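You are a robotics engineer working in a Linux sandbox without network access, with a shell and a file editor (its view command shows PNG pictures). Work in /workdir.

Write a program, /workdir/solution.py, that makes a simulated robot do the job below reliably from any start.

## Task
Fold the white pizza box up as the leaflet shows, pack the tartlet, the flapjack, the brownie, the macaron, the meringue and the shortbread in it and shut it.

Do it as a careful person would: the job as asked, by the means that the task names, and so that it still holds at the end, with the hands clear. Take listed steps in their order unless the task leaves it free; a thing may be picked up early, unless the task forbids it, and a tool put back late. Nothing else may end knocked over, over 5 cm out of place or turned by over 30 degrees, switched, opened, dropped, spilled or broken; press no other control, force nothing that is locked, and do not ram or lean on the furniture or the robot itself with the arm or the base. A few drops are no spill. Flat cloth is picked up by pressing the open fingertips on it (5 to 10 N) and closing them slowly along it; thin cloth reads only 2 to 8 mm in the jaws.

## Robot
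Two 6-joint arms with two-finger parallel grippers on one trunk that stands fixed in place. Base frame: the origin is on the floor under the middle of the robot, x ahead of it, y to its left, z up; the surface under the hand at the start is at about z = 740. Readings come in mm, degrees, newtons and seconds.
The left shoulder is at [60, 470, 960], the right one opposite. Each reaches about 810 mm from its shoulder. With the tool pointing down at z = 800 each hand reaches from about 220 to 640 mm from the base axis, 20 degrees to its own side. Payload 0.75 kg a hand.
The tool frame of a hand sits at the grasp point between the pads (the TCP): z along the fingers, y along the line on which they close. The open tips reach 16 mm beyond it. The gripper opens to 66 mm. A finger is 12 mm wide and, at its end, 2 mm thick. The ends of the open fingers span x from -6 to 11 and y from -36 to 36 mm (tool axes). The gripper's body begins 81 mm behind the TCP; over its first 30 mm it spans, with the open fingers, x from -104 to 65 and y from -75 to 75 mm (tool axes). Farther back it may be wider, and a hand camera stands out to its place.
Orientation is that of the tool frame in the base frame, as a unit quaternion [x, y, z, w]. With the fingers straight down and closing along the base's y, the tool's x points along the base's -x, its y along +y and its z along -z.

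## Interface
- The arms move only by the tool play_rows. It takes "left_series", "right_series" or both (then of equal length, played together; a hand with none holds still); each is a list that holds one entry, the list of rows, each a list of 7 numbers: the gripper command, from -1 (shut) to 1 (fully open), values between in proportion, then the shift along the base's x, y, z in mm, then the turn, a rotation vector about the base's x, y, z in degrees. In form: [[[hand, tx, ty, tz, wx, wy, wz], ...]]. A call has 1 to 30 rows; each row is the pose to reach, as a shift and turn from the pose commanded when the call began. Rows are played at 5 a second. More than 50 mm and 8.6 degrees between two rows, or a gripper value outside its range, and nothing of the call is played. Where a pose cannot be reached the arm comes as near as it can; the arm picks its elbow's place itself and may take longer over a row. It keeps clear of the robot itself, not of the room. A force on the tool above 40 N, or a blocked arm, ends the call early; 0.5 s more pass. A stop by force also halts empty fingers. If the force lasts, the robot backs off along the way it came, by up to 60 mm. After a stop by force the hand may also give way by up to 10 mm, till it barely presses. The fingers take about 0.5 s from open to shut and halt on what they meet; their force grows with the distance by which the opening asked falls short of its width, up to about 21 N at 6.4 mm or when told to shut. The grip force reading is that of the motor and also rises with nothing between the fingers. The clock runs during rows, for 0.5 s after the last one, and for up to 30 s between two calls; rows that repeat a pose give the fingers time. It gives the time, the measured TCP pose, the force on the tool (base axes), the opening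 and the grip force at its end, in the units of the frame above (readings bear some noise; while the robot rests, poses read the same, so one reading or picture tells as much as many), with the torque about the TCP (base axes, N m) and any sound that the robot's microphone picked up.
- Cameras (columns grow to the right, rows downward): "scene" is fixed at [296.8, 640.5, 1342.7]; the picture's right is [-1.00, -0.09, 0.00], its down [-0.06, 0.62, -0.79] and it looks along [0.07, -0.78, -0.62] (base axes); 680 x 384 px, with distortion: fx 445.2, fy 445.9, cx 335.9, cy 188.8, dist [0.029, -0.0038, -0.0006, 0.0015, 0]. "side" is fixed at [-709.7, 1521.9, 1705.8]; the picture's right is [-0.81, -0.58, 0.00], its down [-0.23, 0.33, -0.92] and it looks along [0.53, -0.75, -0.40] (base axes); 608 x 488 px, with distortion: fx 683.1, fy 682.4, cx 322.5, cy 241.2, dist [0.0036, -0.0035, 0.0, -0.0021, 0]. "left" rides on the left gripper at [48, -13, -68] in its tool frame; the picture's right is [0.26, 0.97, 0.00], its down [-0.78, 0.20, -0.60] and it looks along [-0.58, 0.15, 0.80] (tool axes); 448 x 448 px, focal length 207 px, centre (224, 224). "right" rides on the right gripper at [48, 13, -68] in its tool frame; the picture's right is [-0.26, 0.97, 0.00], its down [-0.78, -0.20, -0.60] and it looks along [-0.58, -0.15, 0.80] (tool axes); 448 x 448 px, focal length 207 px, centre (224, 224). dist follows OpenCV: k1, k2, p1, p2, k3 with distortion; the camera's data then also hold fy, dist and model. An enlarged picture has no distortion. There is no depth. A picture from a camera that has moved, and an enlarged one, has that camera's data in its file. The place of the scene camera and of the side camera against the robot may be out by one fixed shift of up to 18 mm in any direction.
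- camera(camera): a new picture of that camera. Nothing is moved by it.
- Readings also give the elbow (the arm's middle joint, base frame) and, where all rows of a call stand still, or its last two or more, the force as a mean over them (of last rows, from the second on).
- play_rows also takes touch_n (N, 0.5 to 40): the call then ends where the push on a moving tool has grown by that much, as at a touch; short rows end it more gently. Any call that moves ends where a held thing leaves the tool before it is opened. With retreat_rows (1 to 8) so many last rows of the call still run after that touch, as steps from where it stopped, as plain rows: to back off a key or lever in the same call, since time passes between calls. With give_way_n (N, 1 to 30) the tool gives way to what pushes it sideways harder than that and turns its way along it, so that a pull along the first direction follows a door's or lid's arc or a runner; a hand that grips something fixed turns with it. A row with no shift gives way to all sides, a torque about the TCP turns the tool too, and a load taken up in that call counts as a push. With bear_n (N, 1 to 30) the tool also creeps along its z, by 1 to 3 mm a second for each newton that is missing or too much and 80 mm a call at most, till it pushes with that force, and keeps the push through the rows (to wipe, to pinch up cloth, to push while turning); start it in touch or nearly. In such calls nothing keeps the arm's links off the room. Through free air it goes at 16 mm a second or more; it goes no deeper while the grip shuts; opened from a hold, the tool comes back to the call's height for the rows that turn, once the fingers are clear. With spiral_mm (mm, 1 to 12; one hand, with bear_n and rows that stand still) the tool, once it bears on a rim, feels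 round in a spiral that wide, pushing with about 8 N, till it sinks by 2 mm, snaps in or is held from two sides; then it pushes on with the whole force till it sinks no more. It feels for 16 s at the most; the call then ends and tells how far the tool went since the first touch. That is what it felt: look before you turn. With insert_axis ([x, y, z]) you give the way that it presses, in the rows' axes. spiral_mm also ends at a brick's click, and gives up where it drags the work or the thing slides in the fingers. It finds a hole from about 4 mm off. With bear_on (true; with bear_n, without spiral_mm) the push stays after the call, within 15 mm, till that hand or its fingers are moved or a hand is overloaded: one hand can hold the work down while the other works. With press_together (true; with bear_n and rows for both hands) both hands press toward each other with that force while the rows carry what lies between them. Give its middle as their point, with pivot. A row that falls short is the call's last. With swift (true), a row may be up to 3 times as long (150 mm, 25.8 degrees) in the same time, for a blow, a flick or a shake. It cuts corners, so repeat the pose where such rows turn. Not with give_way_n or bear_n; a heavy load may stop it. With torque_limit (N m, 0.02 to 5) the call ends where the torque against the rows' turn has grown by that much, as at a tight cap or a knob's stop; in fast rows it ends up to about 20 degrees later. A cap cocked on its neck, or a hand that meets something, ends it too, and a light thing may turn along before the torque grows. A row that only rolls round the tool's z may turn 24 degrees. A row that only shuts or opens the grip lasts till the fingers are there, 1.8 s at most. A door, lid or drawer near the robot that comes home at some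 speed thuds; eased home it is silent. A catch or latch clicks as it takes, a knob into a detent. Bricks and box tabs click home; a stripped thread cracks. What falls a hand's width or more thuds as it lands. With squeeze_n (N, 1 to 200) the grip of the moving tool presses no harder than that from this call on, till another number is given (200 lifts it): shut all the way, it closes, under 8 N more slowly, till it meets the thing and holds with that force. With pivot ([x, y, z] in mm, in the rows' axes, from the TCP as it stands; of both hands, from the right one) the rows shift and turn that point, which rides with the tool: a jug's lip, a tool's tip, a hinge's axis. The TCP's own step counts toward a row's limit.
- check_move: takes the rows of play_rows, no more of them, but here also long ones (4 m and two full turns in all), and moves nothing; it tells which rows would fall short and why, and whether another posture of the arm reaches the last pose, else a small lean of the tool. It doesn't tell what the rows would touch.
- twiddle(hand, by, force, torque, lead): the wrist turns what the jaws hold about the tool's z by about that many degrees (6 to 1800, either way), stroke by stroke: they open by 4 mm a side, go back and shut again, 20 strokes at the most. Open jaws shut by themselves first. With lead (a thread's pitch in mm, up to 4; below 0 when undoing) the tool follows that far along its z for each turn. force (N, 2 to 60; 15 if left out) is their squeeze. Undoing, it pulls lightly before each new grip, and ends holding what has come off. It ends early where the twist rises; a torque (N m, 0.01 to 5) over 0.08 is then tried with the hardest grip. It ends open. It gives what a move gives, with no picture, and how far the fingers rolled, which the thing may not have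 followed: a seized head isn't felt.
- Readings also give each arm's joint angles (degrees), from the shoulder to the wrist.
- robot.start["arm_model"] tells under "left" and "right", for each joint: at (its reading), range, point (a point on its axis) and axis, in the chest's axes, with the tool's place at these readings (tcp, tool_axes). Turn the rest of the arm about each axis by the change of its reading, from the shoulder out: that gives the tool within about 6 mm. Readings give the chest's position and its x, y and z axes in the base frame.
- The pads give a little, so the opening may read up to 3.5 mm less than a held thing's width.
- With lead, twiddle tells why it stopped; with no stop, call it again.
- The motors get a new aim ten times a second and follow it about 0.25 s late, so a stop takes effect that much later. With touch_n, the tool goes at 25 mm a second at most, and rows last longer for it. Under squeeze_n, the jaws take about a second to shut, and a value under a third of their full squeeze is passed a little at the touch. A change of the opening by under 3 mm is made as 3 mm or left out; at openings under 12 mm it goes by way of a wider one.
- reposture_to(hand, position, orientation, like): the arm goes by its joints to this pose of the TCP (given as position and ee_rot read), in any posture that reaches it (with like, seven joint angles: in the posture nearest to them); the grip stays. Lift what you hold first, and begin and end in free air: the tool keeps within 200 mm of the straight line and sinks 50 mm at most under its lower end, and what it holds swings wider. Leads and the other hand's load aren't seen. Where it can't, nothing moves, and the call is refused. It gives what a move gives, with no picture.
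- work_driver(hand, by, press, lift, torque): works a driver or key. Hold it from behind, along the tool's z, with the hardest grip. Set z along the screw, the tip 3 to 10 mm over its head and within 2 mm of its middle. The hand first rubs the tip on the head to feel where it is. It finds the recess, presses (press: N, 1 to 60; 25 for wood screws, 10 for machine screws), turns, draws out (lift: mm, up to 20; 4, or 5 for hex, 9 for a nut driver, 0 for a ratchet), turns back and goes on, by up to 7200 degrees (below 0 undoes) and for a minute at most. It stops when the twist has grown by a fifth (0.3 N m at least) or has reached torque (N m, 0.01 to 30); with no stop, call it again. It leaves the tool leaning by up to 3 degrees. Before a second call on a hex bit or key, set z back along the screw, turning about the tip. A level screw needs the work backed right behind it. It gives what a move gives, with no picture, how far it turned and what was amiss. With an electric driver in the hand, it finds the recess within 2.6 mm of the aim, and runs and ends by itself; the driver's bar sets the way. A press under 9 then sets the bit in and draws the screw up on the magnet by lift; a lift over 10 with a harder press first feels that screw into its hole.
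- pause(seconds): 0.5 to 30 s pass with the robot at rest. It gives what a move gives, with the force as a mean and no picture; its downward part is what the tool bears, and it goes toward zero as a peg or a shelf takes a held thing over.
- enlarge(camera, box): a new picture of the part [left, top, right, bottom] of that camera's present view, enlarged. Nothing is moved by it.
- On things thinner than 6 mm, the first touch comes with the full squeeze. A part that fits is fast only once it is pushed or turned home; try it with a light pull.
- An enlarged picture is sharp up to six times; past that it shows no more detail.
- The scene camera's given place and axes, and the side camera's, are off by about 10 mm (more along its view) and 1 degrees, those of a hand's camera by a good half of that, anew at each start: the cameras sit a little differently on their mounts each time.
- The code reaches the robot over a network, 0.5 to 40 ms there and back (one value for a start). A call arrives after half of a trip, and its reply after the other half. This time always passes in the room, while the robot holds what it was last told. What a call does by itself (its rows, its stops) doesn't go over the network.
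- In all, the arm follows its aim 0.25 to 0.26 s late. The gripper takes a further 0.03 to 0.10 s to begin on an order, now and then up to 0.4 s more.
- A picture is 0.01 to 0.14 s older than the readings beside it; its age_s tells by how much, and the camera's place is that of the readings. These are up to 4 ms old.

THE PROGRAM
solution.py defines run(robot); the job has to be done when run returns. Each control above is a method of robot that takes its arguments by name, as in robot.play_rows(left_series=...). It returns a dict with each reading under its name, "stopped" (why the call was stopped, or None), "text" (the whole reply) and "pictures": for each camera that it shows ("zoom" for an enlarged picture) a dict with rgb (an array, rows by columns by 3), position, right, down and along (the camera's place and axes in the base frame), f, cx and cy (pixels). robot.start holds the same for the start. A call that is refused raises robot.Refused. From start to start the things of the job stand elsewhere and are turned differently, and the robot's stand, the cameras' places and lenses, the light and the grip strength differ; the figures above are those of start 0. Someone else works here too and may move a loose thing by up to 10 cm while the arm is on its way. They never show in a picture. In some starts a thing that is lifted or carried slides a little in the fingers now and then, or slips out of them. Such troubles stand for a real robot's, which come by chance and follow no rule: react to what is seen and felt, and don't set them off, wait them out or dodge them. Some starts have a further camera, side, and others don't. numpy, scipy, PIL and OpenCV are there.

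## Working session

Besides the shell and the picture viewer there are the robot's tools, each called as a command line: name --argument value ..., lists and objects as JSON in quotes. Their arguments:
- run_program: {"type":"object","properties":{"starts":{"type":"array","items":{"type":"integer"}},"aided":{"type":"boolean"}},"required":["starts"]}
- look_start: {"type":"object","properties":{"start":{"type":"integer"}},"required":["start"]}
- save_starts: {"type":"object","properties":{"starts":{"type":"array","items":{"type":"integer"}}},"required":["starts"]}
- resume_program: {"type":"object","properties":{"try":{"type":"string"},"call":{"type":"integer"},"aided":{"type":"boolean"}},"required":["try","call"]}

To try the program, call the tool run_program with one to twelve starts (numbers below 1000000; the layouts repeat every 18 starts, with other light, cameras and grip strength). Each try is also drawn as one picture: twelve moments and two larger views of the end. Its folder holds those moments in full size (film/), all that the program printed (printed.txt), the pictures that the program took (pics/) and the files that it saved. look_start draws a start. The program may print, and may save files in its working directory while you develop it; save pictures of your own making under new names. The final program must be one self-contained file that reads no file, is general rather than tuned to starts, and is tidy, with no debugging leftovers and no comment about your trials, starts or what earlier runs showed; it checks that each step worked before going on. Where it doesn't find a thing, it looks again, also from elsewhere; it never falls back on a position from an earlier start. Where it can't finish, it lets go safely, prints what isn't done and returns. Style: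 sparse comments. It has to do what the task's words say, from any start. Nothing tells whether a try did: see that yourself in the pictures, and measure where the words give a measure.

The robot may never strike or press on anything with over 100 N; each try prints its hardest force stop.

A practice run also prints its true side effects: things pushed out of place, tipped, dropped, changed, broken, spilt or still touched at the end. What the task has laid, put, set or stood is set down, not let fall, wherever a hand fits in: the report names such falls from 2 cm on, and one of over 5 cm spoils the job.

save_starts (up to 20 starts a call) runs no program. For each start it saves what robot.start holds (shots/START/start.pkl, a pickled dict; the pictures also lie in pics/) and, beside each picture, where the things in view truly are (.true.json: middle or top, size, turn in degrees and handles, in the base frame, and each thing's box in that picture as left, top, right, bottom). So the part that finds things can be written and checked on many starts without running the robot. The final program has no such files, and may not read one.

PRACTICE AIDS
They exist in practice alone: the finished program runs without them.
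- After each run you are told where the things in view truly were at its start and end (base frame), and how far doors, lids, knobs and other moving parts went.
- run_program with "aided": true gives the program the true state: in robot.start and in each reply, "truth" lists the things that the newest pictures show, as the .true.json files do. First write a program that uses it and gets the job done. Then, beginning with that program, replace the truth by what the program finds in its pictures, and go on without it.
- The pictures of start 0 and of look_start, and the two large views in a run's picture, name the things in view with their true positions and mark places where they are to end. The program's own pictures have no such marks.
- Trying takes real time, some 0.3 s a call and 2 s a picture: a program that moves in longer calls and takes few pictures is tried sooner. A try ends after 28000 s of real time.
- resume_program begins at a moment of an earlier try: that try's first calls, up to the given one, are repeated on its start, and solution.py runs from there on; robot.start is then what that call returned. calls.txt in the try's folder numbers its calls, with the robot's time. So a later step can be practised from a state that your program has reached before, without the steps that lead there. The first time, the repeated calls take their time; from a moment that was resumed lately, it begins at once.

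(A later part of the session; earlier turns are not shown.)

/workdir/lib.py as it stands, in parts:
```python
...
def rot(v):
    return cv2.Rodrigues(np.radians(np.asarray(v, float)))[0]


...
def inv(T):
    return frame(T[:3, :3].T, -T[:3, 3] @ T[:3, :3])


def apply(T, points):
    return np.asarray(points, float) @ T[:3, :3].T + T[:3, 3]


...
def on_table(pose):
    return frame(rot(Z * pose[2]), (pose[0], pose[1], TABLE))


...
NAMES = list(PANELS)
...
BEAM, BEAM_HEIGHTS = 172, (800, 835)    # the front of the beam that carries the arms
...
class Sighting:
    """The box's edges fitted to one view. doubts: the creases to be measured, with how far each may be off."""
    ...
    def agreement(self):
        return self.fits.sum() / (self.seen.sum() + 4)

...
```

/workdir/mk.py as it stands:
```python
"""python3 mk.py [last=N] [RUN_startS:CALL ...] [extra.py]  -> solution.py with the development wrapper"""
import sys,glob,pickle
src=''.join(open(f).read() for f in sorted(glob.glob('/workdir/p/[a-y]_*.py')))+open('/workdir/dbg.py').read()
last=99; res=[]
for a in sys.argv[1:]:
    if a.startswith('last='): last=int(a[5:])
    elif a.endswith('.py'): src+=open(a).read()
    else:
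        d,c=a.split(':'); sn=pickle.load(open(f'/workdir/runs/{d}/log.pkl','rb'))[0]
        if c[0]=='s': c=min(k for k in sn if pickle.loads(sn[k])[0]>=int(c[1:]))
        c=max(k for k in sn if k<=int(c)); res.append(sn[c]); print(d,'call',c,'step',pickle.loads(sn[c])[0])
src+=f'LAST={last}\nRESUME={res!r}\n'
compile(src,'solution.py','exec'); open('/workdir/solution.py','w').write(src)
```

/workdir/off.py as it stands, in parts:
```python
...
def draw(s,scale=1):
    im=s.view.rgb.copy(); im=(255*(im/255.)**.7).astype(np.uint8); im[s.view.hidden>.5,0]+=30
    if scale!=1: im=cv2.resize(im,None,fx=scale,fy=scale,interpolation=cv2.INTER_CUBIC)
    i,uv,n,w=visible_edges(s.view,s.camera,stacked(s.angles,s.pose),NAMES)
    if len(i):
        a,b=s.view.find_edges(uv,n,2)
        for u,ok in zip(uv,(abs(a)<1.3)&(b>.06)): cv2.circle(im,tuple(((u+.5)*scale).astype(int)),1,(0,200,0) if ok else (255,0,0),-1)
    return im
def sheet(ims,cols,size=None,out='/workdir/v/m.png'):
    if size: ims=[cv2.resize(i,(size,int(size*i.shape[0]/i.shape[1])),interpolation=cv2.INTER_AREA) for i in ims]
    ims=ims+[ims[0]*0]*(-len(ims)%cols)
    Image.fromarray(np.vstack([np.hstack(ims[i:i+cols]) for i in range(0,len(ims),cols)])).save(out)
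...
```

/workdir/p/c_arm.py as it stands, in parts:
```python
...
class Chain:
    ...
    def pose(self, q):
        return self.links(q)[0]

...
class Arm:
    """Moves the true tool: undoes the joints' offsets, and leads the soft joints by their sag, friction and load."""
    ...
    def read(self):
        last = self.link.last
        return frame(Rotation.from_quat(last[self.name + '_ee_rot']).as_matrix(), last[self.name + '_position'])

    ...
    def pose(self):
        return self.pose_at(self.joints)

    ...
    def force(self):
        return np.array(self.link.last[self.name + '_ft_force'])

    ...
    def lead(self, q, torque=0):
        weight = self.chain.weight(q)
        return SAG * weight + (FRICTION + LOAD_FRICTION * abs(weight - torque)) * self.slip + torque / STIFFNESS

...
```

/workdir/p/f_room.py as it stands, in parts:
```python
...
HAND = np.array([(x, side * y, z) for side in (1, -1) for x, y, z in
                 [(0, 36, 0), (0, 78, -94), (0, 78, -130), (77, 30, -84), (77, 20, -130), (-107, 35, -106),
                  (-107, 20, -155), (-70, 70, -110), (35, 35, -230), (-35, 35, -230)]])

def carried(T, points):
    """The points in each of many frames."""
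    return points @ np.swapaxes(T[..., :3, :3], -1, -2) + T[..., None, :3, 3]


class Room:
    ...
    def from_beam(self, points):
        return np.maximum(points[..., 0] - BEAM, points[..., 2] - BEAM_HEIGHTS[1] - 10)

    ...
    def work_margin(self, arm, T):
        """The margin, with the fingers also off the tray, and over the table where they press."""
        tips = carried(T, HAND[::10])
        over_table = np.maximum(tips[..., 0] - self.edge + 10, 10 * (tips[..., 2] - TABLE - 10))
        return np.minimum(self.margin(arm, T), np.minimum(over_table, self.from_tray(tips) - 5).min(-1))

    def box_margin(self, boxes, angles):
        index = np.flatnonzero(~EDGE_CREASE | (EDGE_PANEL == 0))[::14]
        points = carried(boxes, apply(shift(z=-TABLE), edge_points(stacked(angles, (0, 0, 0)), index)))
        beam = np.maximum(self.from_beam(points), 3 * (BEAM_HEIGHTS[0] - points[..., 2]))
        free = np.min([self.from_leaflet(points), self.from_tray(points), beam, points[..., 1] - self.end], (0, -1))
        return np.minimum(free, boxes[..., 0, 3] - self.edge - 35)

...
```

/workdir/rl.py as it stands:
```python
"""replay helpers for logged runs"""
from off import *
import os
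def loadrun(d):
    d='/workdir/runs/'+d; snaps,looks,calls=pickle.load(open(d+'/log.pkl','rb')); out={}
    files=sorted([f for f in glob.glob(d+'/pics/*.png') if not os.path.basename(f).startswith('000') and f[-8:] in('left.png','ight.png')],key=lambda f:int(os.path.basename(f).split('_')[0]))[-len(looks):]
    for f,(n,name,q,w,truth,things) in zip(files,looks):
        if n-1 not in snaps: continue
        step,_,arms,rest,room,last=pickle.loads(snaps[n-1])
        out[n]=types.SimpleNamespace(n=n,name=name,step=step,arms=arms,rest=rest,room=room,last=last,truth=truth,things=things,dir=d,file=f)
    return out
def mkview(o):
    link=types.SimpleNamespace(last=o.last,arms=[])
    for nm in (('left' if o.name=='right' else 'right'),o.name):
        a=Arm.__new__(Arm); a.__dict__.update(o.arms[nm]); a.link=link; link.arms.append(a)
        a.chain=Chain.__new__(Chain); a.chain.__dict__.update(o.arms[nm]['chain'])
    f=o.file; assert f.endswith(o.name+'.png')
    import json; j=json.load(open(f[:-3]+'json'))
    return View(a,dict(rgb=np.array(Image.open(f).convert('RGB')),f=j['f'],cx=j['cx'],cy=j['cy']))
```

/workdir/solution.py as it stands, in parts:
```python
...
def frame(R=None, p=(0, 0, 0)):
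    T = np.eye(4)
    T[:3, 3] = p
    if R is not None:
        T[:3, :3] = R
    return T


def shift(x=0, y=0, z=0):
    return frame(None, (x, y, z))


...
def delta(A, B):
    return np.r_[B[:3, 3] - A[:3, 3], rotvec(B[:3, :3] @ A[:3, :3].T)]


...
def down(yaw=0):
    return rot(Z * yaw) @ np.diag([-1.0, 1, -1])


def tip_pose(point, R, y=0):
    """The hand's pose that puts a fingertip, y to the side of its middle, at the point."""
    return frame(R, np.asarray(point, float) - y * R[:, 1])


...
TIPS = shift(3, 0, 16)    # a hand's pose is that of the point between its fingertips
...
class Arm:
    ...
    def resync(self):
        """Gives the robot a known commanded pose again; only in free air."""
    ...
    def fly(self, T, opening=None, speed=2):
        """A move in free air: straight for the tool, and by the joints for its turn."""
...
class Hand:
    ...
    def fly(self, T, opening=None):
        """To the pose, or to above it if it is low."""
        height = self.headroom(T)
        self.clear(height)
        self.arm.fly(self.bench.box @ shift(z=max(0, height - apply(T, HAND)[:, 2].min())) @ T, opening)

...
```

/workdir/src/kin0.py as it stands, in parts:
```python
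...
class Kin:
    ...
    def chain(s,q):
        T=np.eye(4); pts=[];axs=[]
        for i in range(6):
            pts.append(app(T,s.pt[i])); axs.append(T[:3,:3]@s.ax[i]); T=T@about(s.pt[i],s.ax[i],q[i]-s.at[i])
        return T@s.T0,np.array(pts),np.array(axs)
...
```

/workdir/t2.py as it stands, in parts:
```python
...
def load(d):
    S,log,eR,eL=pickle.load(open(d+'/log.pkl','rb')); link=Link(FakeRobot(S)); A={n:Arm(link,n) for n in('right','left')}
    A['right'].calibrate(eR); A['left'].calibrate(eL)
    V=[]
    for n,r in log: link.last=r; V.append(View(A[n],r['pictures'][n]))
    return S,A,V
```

```bash
cd /workdir && cat > cl.py <<'E'
"""python3 cl.py RUN a b [l|r]: calls with tip pose in the box frame"""
from rl import *
d=sys.argv[1]; a,b=int(sys.argv[2]),int(sys.argv[3]); snaps,looks,calls=pickle.load(open(f'/workdir/runs/{d}/log.pkl','rb')); prev={}
for n,c,r in calls:
    if n>b: break
    if n<a-1: continue
    k=max([k for k in snaps if k<=n] or [min(snaps)]); step,_,arms,rest,room,last=pickle.loads(snaps[k]); out=[]
    for nm in ('left','right'):
        A=Arm.__new__(Arm); A.__dict__.update(arms[nm]); A.link=types.SimpleNamespace(last=r); A.chain=Chain.__new__(Chain); A.chain.__dict__.update(arms[nm]['chain'])
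        T=inv(on_table(rest['pose']))@A.pose; v=np.r_[T[:3,3],A.width]; F=A.force@rot(Z*rest['pose'][2])
        if (nm not in prev or abs(v-prev[nm]).max()>.4 or r['stopped']) and nm[0] in (sys.argv[4] if len(sys.argv)>4 else 'lr'):
            out.append('%s %.0f %.1f %.1f w%.1f F %.0f %.0f %.0f'%(nm[0],*v,*F))
        prev[nm]=v
    if n>=a and out: print(n,*out,'STOP' if r['stopped'] else '')
E
python3 cl.py 088_start13 391 399 r; echo; python3 cl.py 088_start1 371 389; python3 - <<'E'
import pickle
c=pickle.load(open('/workdir/runs/088_start1/log.pkl','rb'))[2]
print({r['stopped'] for n,_,r in c if r['stopped'] and n<500})
E
```

```text
391 r 42 264.1 313.6 w60.0 F -1 -0 -2 
392 r 105 -57.4 118.4 w36.1 F 1 2 -0 
393 r 104 -55.0 63.4 w36.1 F -0 -0 1 
395 r 106 -52.6 60.9 w0.0 F 1 1 0 
396 r 27 -156.2 63.7 w0.0 F 2 2 0 
397 r 29 -155.2 59.0 w30.0 F -1 -0 -0 
398 r 24 -158.6 108.0 w30.0 F -1 -1 -2 
399 r 29 -154.0 109.7 w30.0 F -1 -3 -0 

371 l 15 -163.7 161.6 w65.9 F 2 -2 0 r -17 45.2 73.1 w59.7 F 2 1 0 
372 r -19 45.6 13.1 w59.7 F 0 0 1 
373 r -17 46.8 12.1 w59.7 F 1 0 -1 
374 r -18 48.3 6.0 w60.1 F 4 10 35 
375 l 12 -192.4 81.7 w60.1 F -1 0 1 
376 l 11 -190.2 22.1 w60.1 F -1 0 0 
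377 l 10 -190.2 20.6 w60.1 F -1 0 0 
378 l 13 -189.8 21.0 w60.1 F -0 0 -0 
379 l 13 -190.2 14.1 w59.7 F 2 -4 10 
380 l 11 -177.7 14.5 w60.5 F 4 -9 8 
381 l 11 -176.8 14.4 w61.2 F 6 -15 8 
382 l 30 -138.6 54.4 w60.1 F -1 2 -1 
383 l 33 -139.1 56.2 w60.1 F 1 0 -1 r -14 47.4 5.9 w60.1 F 4 10 35 
384 l 14 -187.0 26.2 w60.1 F -1 1 1 
385 l 17 -190.2 14.0 w59.7 F 3 -2 7 
386 l 14 -178.7 14.3 w60.5 F 5 -9 8 
387 l 14 -177.5 14.6 w61.2 F 7 -14 10 
388 l 10 -166.3 48.5 w60.1 F -1 -0 0 r -14 47.2 6.4 w60.1 F 0 2 6 STOP
389 l 9 -168.3 47.8 w60.1 F -1 -0 0 r -21 42.3 12.0 w59.7 F -0 0 -2 
{'stopped in row 9 (right hand): the force on the tool passed its limit at 42 N (the readings are from after the stop); the commanded pose is now the measured one', 'stopped in row 3 (left hand): the held thing left the tool; the commanded pose is now the measured one', 'stopped in row 2 (left hand): the force on the tool passed its limit at 40 N (the readings are from after the stop); the commanded pose is now the measured one', 'stopped in row 1 (right hand): the held thing left the tool; the commanded pose is now the measured one'}
```

```bash
cd /workdir && cat > ov.py <<'E'
"""python3 ov.py RUN:CALL ... overlays with the true angles, pose refitted"""
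from rl import *
ims=[]; runs={}
for a in sys.argv[1:]:
    d,n=a.split(':'); R=runs.get(d) or loadrun(d); runs[d]=R; o=R[min(R,key=lambda k:abs(k-int(n)))]; v=mkview(o)
    ang={**o.rest['angles'],**o.truth}; s=Sighting(v,o.rest['pose'],ang,{},(6,2)); print(a,'%.2f'%s.agreement(),{n:(int(f),int(c)) for n,f,c in zip(NAMES,s.fits,s.seen) if c>5 and f<.8*c})
    ims.append(draw(s,1.5))
sheet(ims,2)
E
python3 ov.py 088_start0:500 088_start0:589 088_start0:1026 088_start0:1029
```

```text
088_start0:500 0.70 {'inner': (12, 58), 'far back ear': (10, 19)}
088_start0:589 0.85 {'far back ear': (10, 19)}
088_start0:1026 0.51 {'front': (44, 62), 'flap': (0, 38), 'near back ear': (9, 20), 'near wing': (1, 23), 'far wall': (23, 30), 'far front ear': (7, 9), 'far back ear': (8, 20), 'far wing': (16, 36)}
088_start0:1029 0.64 {'flap': (16, 30), 'near wall': (28, 40), 'far back ear': (18, 31), 'far wing': (18, 36)}
```

View /workdir/v/m.png

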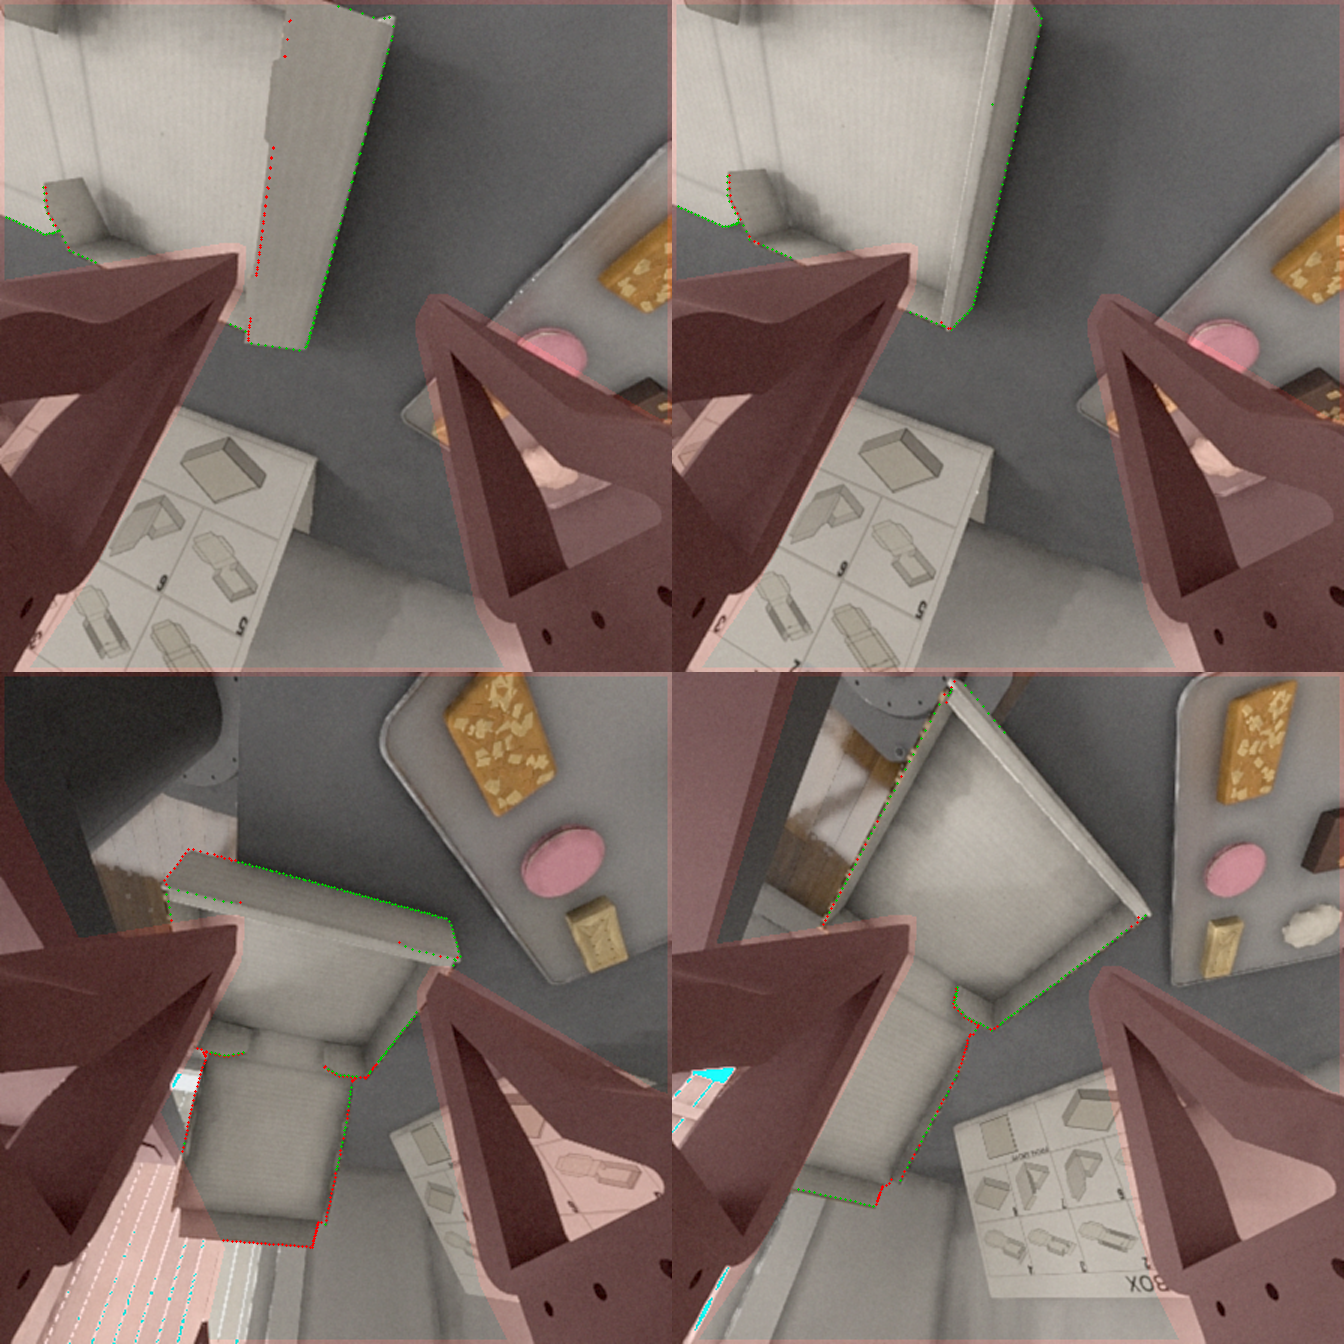

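```bash
cd /workdir && ls runs/088_start13 | head; sed -n '392,396p' runs/088_start13/calls.txt | cut -c1-400; grep -h -i -E "short|near as|clear of" runs/*/printed.txt | cut -c1-260 | sort | uniq -c | sort -rn | head -8; python3 - <<'E'
import pickle,numpy as np
np.set_printoptions(suppress=True,precision=1,linewidth=200)
c=pickle.load(open('/workdir/runs/088_start13/log.pkl','rb'))[2]
for n,k,r in c:
    if 392<=n<=397: print(n,r['time'],r['right_position'],r['right_ee_rot'],r['right_joint angles'],r['right_elbow'])
print(r.keys())
E
```

```text
calls.txt
film
film.png
log.pkl
log.txt
pics
printed.txt
solution.py
392 562.0 s play_rows
393 563.3 s play_rows
394 564.0 s play_rows
395 565.4 s play_rows
396 568.1 s play_rows
      6     *['%s %.0f(%.0f)' % (short(n), s.angles[n], D.truth.get(n, np.nan)) + '?' * (s.doubt[n] > 2.5) for n in show]); return ok
      1 {'stopped': None, 'text': 'right hand would fall short: row 2 (row 2: joint 2 at its end (1 is at the shoulder); short by 485.0 mm and 0.0 degrees; no clear posture reaches the last pose from here)', 'right hand would fall short': 'row 2 (row 2: joint 2 at its
      1 y- -400 240 [ 230.6 -395.   759.7] right hand would fall short: row 2 (row 2: the arm would meet the robot's body; short by 46.0 mm and 0.0 degrees; no clear posture reaches the last pose from here; it does with the tool turned by [0.0, 15.0, 0.0] degrees abou
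      1 y- -150 240 [ 225.  -148.9  761.3] right hand would fall short: row 2 (row 2: the arm would meet the robot's body; short by 58.0 mm and 0.0 degrees; no clear posture reaches the last pose from here; it does with the tool turned by [0.0, 15.0, 0.0] degrees abou
      1 y+ -400 240 [ 230.6 -395.   759.7] right hand would fall short: row 2 (row 2: the arm would meet the robot's body; short by 44.0 mm and 0.0 degrees; no clear posture reaches the last pose from here; it does with the tool turned by [-10.0, 11.0, 1.0] degrees ab
      1 y+ -150 240 [ 225.  -148.9  761.3] right hand would fall short: row 2 (row 2: the arm would meet the robot's body; short by 58.0 mm and 0.0 degrees; no clear posture reaches the last pose from here; it does with the tool turned by [-10.0, 11.0, 1.0] degrees ab
      1 x180 -400 252 [ 242.6 -394.5  759.7] right hand would fall short: row 2 (row 2: the arm would meet the robot's body; short by 19.0 mm and 0.0 degrees; no clear posture reaches the last pose from here; it does with the tool turned by [-12.0, -8.0, 1.0] degrees 
      1 x180 -150 216 [ 201.3 -149.9  761.3] right hand would fall short: row 2 (row 2: the arm would meet the robot's body; short by 46.0 mm and 0.0 degrees; no clear posture reaches the last pose from here; it does with the tool turned by [-8.0, 12.0, 0.0] degrees a
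392 562.0 [208.2, -170.8, 877.7] [0.755, -0.655, -0.006, 0.016] [63.0, 6.8, 0.0, 118.5, 1.3, 56.3, -35.9] [102.9, -385.0, 1251.1]
393 563.3 [209.2, -172.4, 822.0] [0.757, -0.653, -0.001, 0.019] [63.0, 14.1, 0.0, 121.7, 0.8, 46.3, -36.1] [119.0, -354.2, 1236.9]
394 564.0 [209.2, -172.5, 821.9] [0.757, -0.653, -0.001, 0.018] [63.0, 14.1, 0.0, 121.7, 0.8, 46.2, -36.1] [118.9, -352.9, 1235.9]
395 565.4 [207.2, -174.8, 819.5] [0.758, -0.652, -0.002, 0.024] [63.0, 14.3, 0.0, 122.0, 1.2, 46.3, -36.4] [119.8, -353.2, 1236.0]
396 568.1 [275.4, -64.3, 822.7] [-0.64, 0.768, -0.006, -0.021] [61.9, 32.9, 0.0, 88.8, 0.3, 60.9, -17.9] [159.9, -281.8, 1180.0]
397 569.3 [273.1, -65.5, 818.0] [-0.636, 0.771, -0.001, -0.022] [61.8, 32.9, 0.0, 89.8, 1.0, 59.7, -17.9] [161.1, -282.1, 1179.1]
dict_keys(['stopped', 'time', 'left_position', 'left_ee_rot', 'left_ft_force', 'left_mean force', 'left_torque', 'left_width', 'left_finger_force', 'left_joint angles', 'left_elbow', 'right_position', 'right_ee_rot', 'right_ft_force', 'right_mean force', 'right_torque', 'right_width', 'right_finger_force', 'right_joint angles', 'right_elbow', 'chest position', 'chest axes'])
```

```bash
cd /workdir && echo S0 try1; python3 cl.py 088_start0 474 488 | cut -c1-100; echo S0 try2;  python3 cl.py 088_start0 560 582| cut -c1-100; echo S1; python3 cl.py 088_start1 452 460 l; echo S4; python3 cl.py 088_start4 454 479| cut -c1-100; echo S17; python3 cl.py 088_start17 484 507| cut -c1-100
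```

```text
S0 try1
474 l 53 -206.7 32.0 w0.0 F 3 -1 1 
475 l 52 -208.8 32.0 w0.0 F -3 0 -2 
476 l 54 -117.0 76.2 w0.0 F 3 -4 0 
477 l 50 -97.9 78.6 w13.1 F 3 -6 0 
478 l 50 -90.3 72.9 w29.4 F 2 -5 6 
479 l 49 -84.0 59.7 w42.2 F 2 -3 7 
480 l 49 -83.0 49.1 w48.6 F 3 -5 14 
481 l 49 -83.6 46.7 w49.6 F 4 -4 19 
482 l 49 -83.5 44.7 w48.0 F 8 -4 27 
483 l 49 -83.5 44.8 w44.8 F 8 0 29 
484 l 49 -83.6 46.0 w41.0 F 11 3 32 
485 l 49 -83.8 46.8 w39.0 F 12 7 34 
486 l 49 -84.5 47.8 w37.1 F 14 5 37 
487 l 48 -85.0 47.4 w36.8 F 13 8 36 
488 l 51 -104.4 11.7 w13.4 F -1 1 -1 r -11 47.7 6.7 w60.2 F 1 -1 4 STOP
S0 try2
560 l 51 -85.3 57.9 w65.3 F 4 -5 2 
561 l 49 -88.9 41.9 w48.0 F 2 -4 2 
562 l 49 -88.8 35.6 w48.0 F 2 -4 2 
563 l 52 -89.4 28.2 w44.5 F 0 -2 3 
564 l 54 -93.8 19.9 w41.6 F 2 -1 2 
565 l 55 -93.5 17.0 w36.2 F 3 -1 2 
566 l 55 -96.5 13.5 w30.1 F 4 -2 3 
567 l 54 -96.9 12.2 w24.3 F 4 -1 3 
568 l 54 -99.3 9.9 w18.9 F 4 -1 2 
569 l 54 -101.5 9.5 w13.1 F 1 1 4 
570 l 54 -103.4 9.3 w8.6 F 4 -4 -0 
571 l 51 -103.9 9.8 w8.6 F -3 3 -2 
572 l 52 -103.3 10.1 w8.6 F -2 2 -2 r -13 46.3 9.9 w60.2 F -1 -1 -1 
573 r -16 43.7 85.4 w0.0 F 1 -0 -2 
574 l 53 -102.7 10.2 w8.6 F -1 2 -2 r -77 -94.9 80.5 w0.0 F 2 3 1 
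575 r -75 -96.6 56.8 w0.0 F -1 -0 1 
576 r -76 -98.7 59.7 w0.0 F 0 1 -1 
577 r -77 -100.7 63.4 w0.0 F 0 2 -1 
578 r -75 -97.3 52.5 w0.0 F -1 -0 13 
580 r -76 -96.9 52.0 w0.0 F 1 2 27 
581 l 53 -102.9 10.4 w9.0 F -3 1 -6 r -75 -96.2 50.5 w0.0 F 2 4 31 
582 l 53 -102.4 10.5 w9.0 F -1 1 -1 r -75 -96.7 72.5 w0.0 F -0 -0 -0 
S1
452 l 51 -106.2 77.2 w14.0 F 3 -6 2 
453 l 51 -99.6 71.6 w30.4 F 2 -5 5 
454 l 50 -92.4 59.0 w41.7 F 2 -4 8 
455 l 50 -90.7 49.4 w48.4 F 4 -6 17 
456 l 50 -91.0 47.9 w48.8 F 7 -7 23 
457 l 50 -90.6 46.2 w47.6 F 8 -6 30 
458 l 50 -90.4 47.6 w44.1 F 10 -4 33 
459 l 50 -89.9 49.3 w39.0 F 10 -2 37 
460 l 48 -90.7 51.1 w41.7 F -1 5 5 STOP
S4
454 l 49 -116.3 80.9 w0.0 F 2 -5 1 
455 l 48 -95.0 83.0 w13.5 F 2 -5 2 
456 l 48 -92.6 71.1 w30.7 F 3 -3 6 
457 l 48 -88.9 58.0 w42.2 F 3 -6 11 
458 l 47 -89.0 51.5 w48.2 F 7 -14 20 
459 l 47 -88.5 49.7 w47.9 F 11 -21 30 
460 l 47 -88.3 43.3 w45.9 F 7 -11 28 
461 l 47 -88.1 42.4 w42.9 F 6 -7 28 
462 l 46 -95.3 20.0 w37.6 F 3 4 16 
463 l 46 -95.9 15.9 w31.4 F 2 7 16 
464 l 45 -99.6 9.6 w25.4 F 0 10 11 
465 l 46 -103.7 3.4 w19.8 F 1 9 8 r -16 43.5 6.4 w59.7 F 3 -0 29 
466 l 46 -105.2 3.2 w13.2 F 1 8 3 
467 l 46 -106.8 2.6 w9.6 F -4 0 -3 
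468 l 45 -107.0 6.1 w8.6 F -3 1 -7 
469 l 50 -104.9 7.1 w8.6 F -1 2 -3 r -14 45.6 11.7 w59.7 F -1 -1 -1 
470 l 50 -104.6 7.5 w8.6 F -1 2 -1 r -19 44.9 84.9 w0.0 F -0 -1 -1 
471 l 50 -104.4 8.1 w8.6 F -0 3 -2 r -76 -98.7 79.4 w0.0 F 4 3 0 
472 r -75 -96.9 55.6 w0.0 F -1 -0 0 
473 r -75 -97.5 59.3 w0.0 F 1 0 -1 
474 r -80 -102.3 64.4 w0.0 F -1 -0 -0 
475 r -79 -99.7 54.0 w0.0 F -3 -2 14 
479 l 53 -102.3 9.1 w8.6 F -0 1 -2 r -78 -98.3 72.7 w0.0 F -1 -0 -1 
S17
484 l 45 -92.9 74.2 w29.7 F 3 -4 6 
485 l 46 -87.9 60.6 w42.0 F 1 -1 6 
486 l 45 -86.3 47.6 w49.2 F 2 -2 14 
487 l 45 -86.6 45.2 w49.5 F 4 -2 18 
488 l 45 -88.0 38.7 w48.3 F 5 -1 24 
489 l 45 -87.7 40.3 w44.1 F 6 1 25 
490 l 46 -104.7 9.5 w37.5 F 2 6 9 
491 l 47 -102.0 11.2 w31.2 F 3 2 6 
492 l 48 -98.2 10.6 w25.2 F 2 2 5 
493 l 48 -97.5 10.7 w20.7 F 1 4 6 r -14 47.3 3.3 w59.7 F 1 -0 22 
494 l 48 -99.8 11.3 w15.6 F 2 2 7 
496 l 49 -100.5 13.6 w15.0 F -4 5 -1 
497 r -13 45.9 10.5 w59.7 F 1 0 -2 
498 r -18 44.6 87.9 w0.0 F -0 1 -2 
499 r -77 -96.4 81.9 w0.0 F 2 3 1 
500 r -76 -95.0 59.6 w0.0 F -1 -1 1 
501 r -76 -98.2 61.4 w0.0 F 1 2 0 
503 r -73 -88.7 38.4 w0.0 F -0 -0 1 
504 r -68 -77.6 19.6 w0.0 F -0 -0 1 
505 r -66 -72.1 9.7 w0.0 F -0 -1 2 
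506 r -64 -69.6 5.6 w0.0 F 0 1 7 
507 r -73 -94.0 71.7 w0.0 F 0 0 -2 
```

```bash
cd /workdir && cat > t16.py <<'E'
from rl import *
for s in (0,1,4,8,17):
    snaps,looks,calls=pickle.load(open(f'/workdir/runs/088_start{s}/log.pkl','rb')); step,_,arms,*_=pickle.loads(snaps[max(snaps)]); m=0
    for k,(n,c,r) in enumerate(calls[:-2]):
        if r['stopped'] and 'held' in r['stopped'] and not calls[k-1][2]['stopped'] and m<2:
            nm='left' if 'left hand' in r['stopped'] else 'right'; m+=1
            A=Arm.__new__(Arm); A.__dict__.update(arms[nm]); A.link=types.SimpleNamespace(last=r); A.chain=Chain.__new__(Chain); A.chain.__dict__.update(arms[nm]['chain']); A.slip=np.zeros(6)
            q=A.joints; lead=A.chain.pose(q+A.lead(q))[:3,3]-A.read()[:3,3]
            print(s,n,nm[0],'lead',lead,*[(np.array(calls[k+j][2][nm+'_position'])-r[nm+'_position'],calls[k+j][2][nm+'_width']) for j in (1,2)],r[nm+'_width'])
E
python3 t16.py; grep -l "would meet" runs/*/printed.txt
```

```text
0 949 r lead [4.9 1.4 6.9] (array([-1.1,  2.1, 13.7]), 63.0) (array([19.3, -0.2, 50.5]), 65.9) 14.4
1 240 r lead [4.6 3.6 8.3] (array([ 1.8,  5.4, 12.9]), 64.7) (array([23.4,  3.8, 49.5]), 65.9) 10.5
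1 499 l lead [ 3.8 -6.2 16.1] (array([ 0.1, -2.1,  0.3]), 21.1) (array([ 0.3, -2.2,  1.3]), 16.8) 27.7
4 523 l lead [ 3.6 -6.1 15.8] (array([ 0. , -0.1,  0. ]), 22.4) (array([ 0. , -0.1,  0.1]), 24.1) 24.8
4 606 l lead [ 3.7 -6.1 15. ] (array([-0.1,  0. ,  0.1]), 34.6) (array([-0.1,  0. ,  0.1]), 34.6) 34.6
8 225 r lead [4.3 3.4 8.3] (array([ 2. ,  4.4, 11.6]), 64.6) (array([22.4,  3.3, 51. ]), 65.9) 13.4
8 238 r lead [4.5 3.4 9.1] (array([ 2. ,  4.7, 11.6]), 63.7) (array([21.4,  0.8, 49.6]), 65.9) 17.6
17 128 r lead [ 4.4  4.4 11.2] (array([ 2.4,  5.9, 10.7]), 65.4) (array([19.2,  2. , 54.4]), 66.0) 13.2
17 553 l lead [ 3.7 -6.1 15.3] (array([0., 0., 0.]), 17.7) (array([ 0. , -0.8,  0.2]), 17.7) 17.7
runs/083_start0/printed.txt
```

```bash
cd /workdir && cut -c1-150 runs/083_start0/printed.txt | sed 's/right hand would fall short: row 2 (row 2://' | head -24; grep -n "check_move" -B12 -A6 runs/083_start0/solution.py | tail -32
```

```text
r 0 t 4.8 miss [3.  0.4] ag 0.99 442 [-12.5   0.7  -7.5  -2.5  -2.7   1. ] w 45.2 [ 434.5 -229.4  187.3] 0.2
r 1 t 6.7 miss [2.6 0.5] ag 0.96 253 [-14.7   0.2  -0.2   1.6  -1.8   1.3] w 9.9 [ 444.1 -228.2  187.2] 0.2
r 2 t 8.3 miss [3.2 0.7] ag 0.97 215 [ 5.8 -5.8 -5.4 -0.5  0.2  0.1] w 8.7 [ 447.5 -224.9  187.1] 0.2
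r 3 t 10.1 miss [1.3 0.3] ag 0.97 118 [0.6 0.1 1.5 0.1 0.2 0.1] w 6.4 [ 461.5 -237.1  185.2] 0.1
r 4 t 11.4 miss [2.5 0.4] ag 0.96 87 [ 0.6 -2.   1.   0.1  0.1  0.1] w 7.4 [ 466.3 -245.1  183.9] 0.1
r 5 t 13.1 miss [1.2 0.3] ag 0.98 172 [ 0.5 -0.1  2.3 -0.1  0.   0. ] w 9.6 [ 467.3 -246.4  183.7] 0.2
r 6 t 15.2 miss [0.4 0.8] ag 0.95 76 [-1.4  0.   1.2 -0.3  0.1 -0.3] w 9.2 [ 469.9 -251.   183. ] 0.1
r 7 t 17.7 miss [1.5 0.4] ag 0.97 142 [ 0.1 -2.   0.1 -0.1  0.1 -0.1] w 8.9 [ 467.1 -245.7  183.6] 0.1
r 8 t 19.2 miss [4.6 0.5] ag 0.98 193 [-0.1 -0.   0.8  0.1  0.1  0. ] w 9.5 [ 466.8 -245.3  183.7] 0.1
right [-0.6 -0.2  0.4 -3.9 -2.8  1.9 -0.  -0.  -1.7 -0.3 -0.2 -0.  -1.   2.7 -6.2 -0.5  0.1  0.1]
l 0 t 25.2 miss [4.7 1. ] ag 0.96 334 [ 12.7 -18.9   1.4  -1.6  -0.9   1. ] w 4.6 [ 460.6 -234.7  183.4] 0.2
l 1 t 26.6 miss [1.  0.7] ag 0.97 212 [ 0.5 -0.3  0.1 -1.1 -0.2 -0.9] w 24.6 [ 460.4 -234.6  183.6] 0.2
l 2 t 28.5 miss [3.2 0.6] ag 0.94 295 [ 5.2 -1.7  1.  -0.6  0.8 -0.2] w 4.5 [ 455.6 -231.   184.9] 0.2
l 3 t 30.5 miss [2.6 0.6] ag 0.97 175 [ 0.9 -0.5 -0.  -0.2  0.1 -0.2] w 3.4 [ 456.5 -223.8  185.4] 0.2
l 4 t 32.3 miss [3.4 0.5] ag 0.92 291 [-0.2 -0.3 -0.2 -0.  -0.1  0.2] w 3.2 [ 455.8 -224.5  185.3] 0.2
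l 5 t 34.7 miss [2.8 0.5] ag 0.93 141 [-1.1  2.5 -2.6 -0.2 -0.4 -0.1] w 5.9 [ 455.8 -229.1  185.3] 0.2
l 6 t 36.7 miss [1.7 0.5] ag 0.79 134 [ 1.5 -1.3 -0.4  0.1  0.1 -0.1] w 7.0 [ 486.1 -209.2  187.9] 0.1
l 7 t 38.4 miss [4.2 0.3] ag 0.97 215 [ 0.4 -0.   0.3  0.   0.1 -0.1] w 6.9 [ 499.8 -200.4  189.1] 0.2
left [-3.   1.   0.2 -0.1 -2.3  2.9 -0.  -0.   1.3 -0.2 -1.   0.3  2.7 -0.9 -5.  -0.4 -0.  -0.2]
y+ -150 300 [ 284.1 -146.4  761.1] every row is in reach
y+ -150 240 [ 225.  -148.9  761.3]  the arm would meet the robot's body; short by 58.0 mm and 0.0 degrees; n
y+ -400 300 [ 290.4 -392.5  759.6] every row is in reach
y+ -400 240 [ 230.6 -395.   759.7]  the arm would meet the robot's body; short by 44.0 mm and 0.0 degrees; n
y- -150 300 [ 284.2 -146.4  761.1] every row is in reach
735-                g=gap(A.pose,T); v=snap(A); t=time.process_time(); s=rough_sighting(v,pose,15 if len(ss)<3 else 6)
736-                if s is None: print(A.name,k,'unseen'); continue
737-                d=delta(v.pose,s.camera); ss.append(s); pose,w=fit_errors(A,ss,s.pose if len(ss)==1 else pose)
738-                print(A.name[0],k,'t',link.last['time'],'miss',g,'ag %.2f'%s.agreement(),s.seen.sum(),d,'w %.1f'%w,pose,'%.1f'%(time.process_time()-t))
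739-            print(A.name,A.errors)
740-        park(L)
741-        if abs(robot.start['left_position'][0]-324.1)<.2:
742-            for name,Rm in (('y+',down(90)),('y-',down(-90)),('x',down(0)),('x180',down(170))):
743-              for y in (-150,-400):
744-                out=[]
745-                for x in range(300,170,-12):
746-                    T=tip_pose((x,y,742),Rm); q=R.posture(T); C=R.chain.pose(q)
747:                    r=robot.check_move(right_series=[[[1,*delta(R.command,shift(z=200)@C).tolist()],[1,*delta(R.command,C).tolist()]]])
748-                    out.append(r['text'])
749-                    if out[-1]!=out[0] or len(out)==1: print(name,y,x,C[:3,3],r['text'][:300].replace('\n',' | '))
750-                    if out[-1]!=out[0]: break
751-    finally:
752-        pickle.dump((robot.start,log,R.errors,L.errors),open('log.pkl','wb'))
```

```bash
cd /workdir && cp solution.py sol_088.py && cat > x_map.py <<'E'
import re
def main(b):
    R=b.right.arm; robot=b.link.robot; R.resync(); out=[]
    for tilt in ((0,0,0),(0,25,0),(0,-25,0),(30,0,0)):
      for yaw in range(-150,151,30):
        R.fly(frame(down(yaw if yaw<140 else 140),(380,-250,1000))); 
        for x in (150,180,210,235,260,285):
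            T=tip_pose((x,-220,700),rot(tilt)@down(yaw)); C=T@inv(TIPS)
            r=robot.check_move(right_series=[[[1,*delta(R.command,shift(z=270)@C).tolist()],[1,*delta(R.command,C).tolist()]]])
            out.append((tilt,yaw,x,r['text']))
    pickle.dump(out,open('map.pkl','wb'))
E
python3 mk.py x_map.py
```

```text
(no output)
```

run_program --starts '[0]'

```text
start 0: the program ran to its end; ended at 76 s after 309 calls; force stops 0; side effects: none; picture: runs/089_start0/film.png
truly, at the start (base frame, mm): white pizza box middle [452.0, -228.0, 741.0], turned -175.0 degrees; tartlet middle [434.0, 248.0, 753.0], turned -114.0 degrees; white pizza box inside top [452.0, -230.0, 743.0], turned -175.0 degrees; flapjack middle [395.0, 176.0, 753.0], turned -30.0 degrees; brownie middle [510.0, 208.0, 754.0], turned -123.0 degrees; macaron middle [471.0, 135.0, 754.0], turned -111.0 degrees; meringue middle [586.0, 167.0, 754.0], turned -25.0 degrees; shortbread middle [547.0, 95.0, 752.0], turned -32.0 degrees; white pizza box right front ear middle [315.0, -108.0, 741.0], turned to -0.0 degrees (shut 90.0, open 0.0); white pizza box right side middle [327.0, -240.0, 741.0], turned to 0.0 degrees (shut 90.0, open 0.0); white pizza box front wall middle [440.0, -98.0, 741.0], turned to -0.0 degrees (shut 90.0, open 0.0); small baking tray middle [490.0, 171.0, 744.0], turned -118.0 degrees; white pizza box wall top middle [437.0, -70.0, 741.0], turned to 0.0 degrees (shut 90.0, open 0.0); white pizza box inner wall middle [435.0, -44.0, 741.0], turned to 0.0 degrees (shut 90.0, open 0.0); white pizza box right back ear middle [339.0, -369.0, 741.0], turned to 0.0 degrees (shut 90.0, open 0.0); white pizza box left front ear middle [564.0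, -84.0, 741.0], turned to -0.0 degrees (shut 90.0, open 0.0)
truly, at the end (base frame, mm): white pizza box middle [452.0, -228.0, 741.0], turned -175.0 degrees; tartlet middle [434.0, 248.0, 753.0], turned -114.0 degrees; white pizza box inside top [452.0, -230.0, 743.0], turned -175.0 degrees; flapjack middle [395.0, 176.0, 753.0], turned -30.0 degrees; brownie middle [510.0, 208.0, 754.0], turned -123.0 degrees; macaron middle [471.0, 135.0, 754.0], turned -111.0 degrees; meringue middle [586.0, 167.0, 754.0], turned -25.0 degrees; shortbread middle [547.0, 95.0, 752.0], turned -32.0 degrees; white pizza box right side middle [327.0, -240.0, 741.0], turned to 0.0 degrees (shut 90.0, open 0.0); white pizza box right back ear middle [339.0, -369.0, 741.0], turned to 0.0 degrees (shut 90.0, open 0.0); white pizza box back wall middle [464.0, -358.0, 741.0], turned to -0.0 degrees (shut 90.0, open 0.0); white pizza box right front ear middle [315.0, -108.0, 741.0], turned to -0.0 degrees (shut 90.0, open 0.0); small baking tray middle [490.0, 171.0, 744.0], turned -118.0 degrees; white pizza box front wall middle [440.0, -98.0, 741.0], turned to -0.0 degrees (shut 90.0, open 0.0); white pizza box wall top middle [437.0, -70.0, 741.0], turned to 0.0 degrees (shut 90.0, open 0.0); white pizza box left side middle [577.0, -216.0, 741.0], turned to 0.0 degrees (shut 90.0, open 0.0)
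truly, parts that move: white pizza box right front ear turns from 90 (shut) to 0 (open) degrees: -0 at the start, -0 to -0 on the way, -0 at the end; white pizza box right side turns from 90 (shut) to 0 (open) degrees: 0 at the start, 0 to 0 on the way, 0 at the end; white pizza box front wall turns from 90 (shut) to 0 (open) degrees: -0 at the start, -0 to -0 on the way, -0 at the end; white pizza box wall top turns from 90 (shut) to 0 (open) degrees: 0 at the start, 0 to 0 on the way, 0 at the end; white pizza box inner wall turns from 90 (shut) to 0 (open) degrees: 0 at the start, 0 to 0 on the way, 0 at the end; white pizza box right back ear turns from 90 (shut) to 0 (open) degrees: 0 at the start, 0 to 0 on the way, 0 at the end; white pizza box left front ear turns from 90 (shut) to 0 (open) degrees: -0 at the start, -0 to -0 on the way, -0 at the end; white pizza box back wall turns from 90 (shut) to 0 (open) degrees: -0 at the start, -0 to -0 on the way, -0 at the end
```

```bash
cd /workdir; python3 - <<'E'
import pickle,re,itertools
m=pickle.load(open('runs/089_start0/map.pkl','rb'))
for (t,y),g in itertools.groupby(m,lambda r:r[:2]):
    o=[]
    for _,_,x,s in g:
        k=re.search(r'row 2: ([^;]*); short by ([\d.]+) mm and ([\d.]+)',s)
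        o.append('   .' if 'every' in s else '  r1' if 'row 1' in s else '%4.0f'%float(k[2])+('' if 'body' in k[1] else '*'))
    print(t,y,*o)
E
```

```text
(0, 0, 0) -150  138  138  115   26   27    9
(0, 0, 0) -120   r1   r1   r1   93    .    .
(0, 0, 0) -90  138  138  139   83    .    .
(0, 0, 0) -60  138  138  137   85    .    .
(0, 0, 0) -30  138  138  109    .    .    .
(0, 0, 0) 0  138  138   52   43    .    .
(0, 0, 0) 30  138  138  109   40    .    .
(0, 0, 0) 60  138  138  137   86    .    .
(0, 0, 0) 90  138  138  139   85    .    .
(0, 0, 0) 120  138  138  137   93    .    .
(0, 0, 0) 150  138  138  115   28   27    9
(0, 25, 0) -150  148  134  113*  135*  169*  192*
(0, 25, 0) -120  150  128   92    .    .    .
(0, 25, 0) -90  126  125  121    .    .    .
(0, 25, 0) -60  150  128    .    .    .    .
(0, 25, 0) -30  148  134    .    .    .    .
(0, 25, 0) 0  141  137    .    .    .    .
(0, 25, 0) 30  148  134    .    .    .    .
(0, 25, 0) 60  150  128    .    .    .    .
(0, 25, 0) 90  124  125  119    .    .    .
(0, 25, 0) 120  150  128   89    .    .    .
(0, 25, 0) 150  148  133    .    .    .    .
(0, -25, 0) -150  147  147  136  118   80   78
(0, -25, 0) -120   r1   r1   r1   r1   r1   r1
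(0, -25, 0) -90   r1   r1  272*  226*  193*  167*
(0, -25, 0) -60  153  153  149  127  107   71
(0, -25, 0) -30  147  147  133  109   73    .
(0, -25, 0) 0  141  141  101   82   81    .
(0, -25, 0) 30  147  147  133  109   80    .
(0, -25, 0) 60  153  152  149  127  108   73
(0, -25, 0) 90  153  153  152  129  100   82
(0, -25, 0) 120  153  153  149  130  110   82
(0, -25, 0) 150  147  147  136  118   81   80
(30, 0, 0) -150  186*  233*   r1   r1   r1   r1
(30, 0, 0) -120  149  133  130   94    .    .
(30, 0, 0) -90  142  142  142  102    .    .
(30, 0, 0) -60  150  150  145   98    .    .
(30, 0, 0) -30  154  154  130    .    .    .
(30, 0, 0) 0  156  156   59   52    .    .
(30, 0, 0) 30  156  126   97   63    .    .
(30, 0, 0) 60  149  134  132   86    .    .
(30, 0, 0) 90  142  142  142  100    .    .
(30, 0, 0) 120  150  150  145  103   44*   29*
(30, 0, 0) 150  156  156  133  102*   99*   93*
```

```bash
cd /workdir && python3 - <<'E'
def sub(f,a,b):
    s=open(f).read(); assert s.count(a)==1,(f,a,s.count(a)); open(f,'w').write(s.replace(a,b))
f='p/f_room.py'
s=open(f).read(); a=s.index('HAND = '); b=s.index('def carried')
s=s[:a]+'''HAND = np.array([(x, side * y, z) for x, y, z in
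                 [(0, 36, 0), (0, 43, -18), (0, 50, -36), (-12, 57, -54), (15, 57, -54), (0, 78, -66), (0, 78, -94),
                  (0, 78, -130), (45, 35, -68), (77, 30, -84), (77, 20, -130), (-107, 35, -106), (-107, 20, -155),
                  (-70, 70, -110), (35, 35, -230), (-35, 35, -230)] for side in (1, -1)])
KEEP_OUT = 181, 838    # the robot keeps its hands in front of or above this corner of its beam


'''+s[b:]
open(f,'w').write(s)
sub(f,"np.maximum(points[..., 0] - BEAM, points[..., 2] - BEAM_HEIGHTS[1] - 10)","(points[..., ::2] - KEEP_OUT).max(-1)")
sub(f,"HAND[::10]","HAND[:2]")
sub(f,"np.maximum(self.from_beam(points), 3 *","np.maximum(self.from_beam(points) + 9, 3 *")
E
cat > t17.py <<'E'
from off import *
import re,itertools
m=pickle.load(open('runs/089_start0/map.pkl','rb'))
for (t,y),g in itertools.groupby(m,lambda r:r[:2]):
    o=[]
    for _,_,x,s in g:
        k=re.search(r'row 2: ([^;]*); short by ([\d.]+) mm and ([\d.]+)',s)
        if 'row 1' in s or k and 'body' not in k[1]: continue
        P=apply(tip_pose((x,-220,700),rot(t)@down(y)),HAND); z=max(0,(838-P[P[:,0]<181,2]).max(initial=0)); tr=float(k[2]) if k else 0
        if tr>40 or z>40: o.append(round(max(z,40)-max(tr,40)))
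    if o and max(map(abs,o))>12: print(t,y,o)
E
python3 t17.py
```

```text
(0, 0, 0) -150 [0, 0, -31]
(0, 0, 0) -30 [0, 0, -25, 30, 14]
(0, 0, 0) 0 [0, 0, 18, 11]
(0, 0, 0) 30 [0, 0, -25, 30, 14]
(0, 0, 0) 150 [0, 0, -31]
(0, 25, 0) -120 [1, -3, -42]
(0, 25, 0) 120 [1, -3, -39]
(0, -25, 0) -150 [-1, -1, -20, -13, 8, 10]
(0, -25, 0) -60 [-2, -2, -12, -3, 0, -22]
(0, -25, 0) -30 [-1, -1, -17, -2, 27, 56]
(0, -25, 0) 0 [-3, -3, -6, 13, 13, 54]
(0, -25, 0) 30 [-1, -1, -17, -2, 20, 56]
(0, -25, 0) 60 [-2, -1, -12, -3, -1, -24]
(0, -25, 0) 150 [-1, -1, -20, -13, 7, 8]
(30, 0, 0) -120 [-20, -4, -1, -10, 44]
(30, 0, 0) -30 [0, 0, -15, 43, 19]
(30, 0, 0) 0 [0, 0, 38, 28]
(30, 0, 0) 30 [-2, -4, 0, 12, 32]
(30, 0, 0) 60 [-20, -5, -3, 5]
(30, 0, 0) 150 [-2, -2, -18]
```

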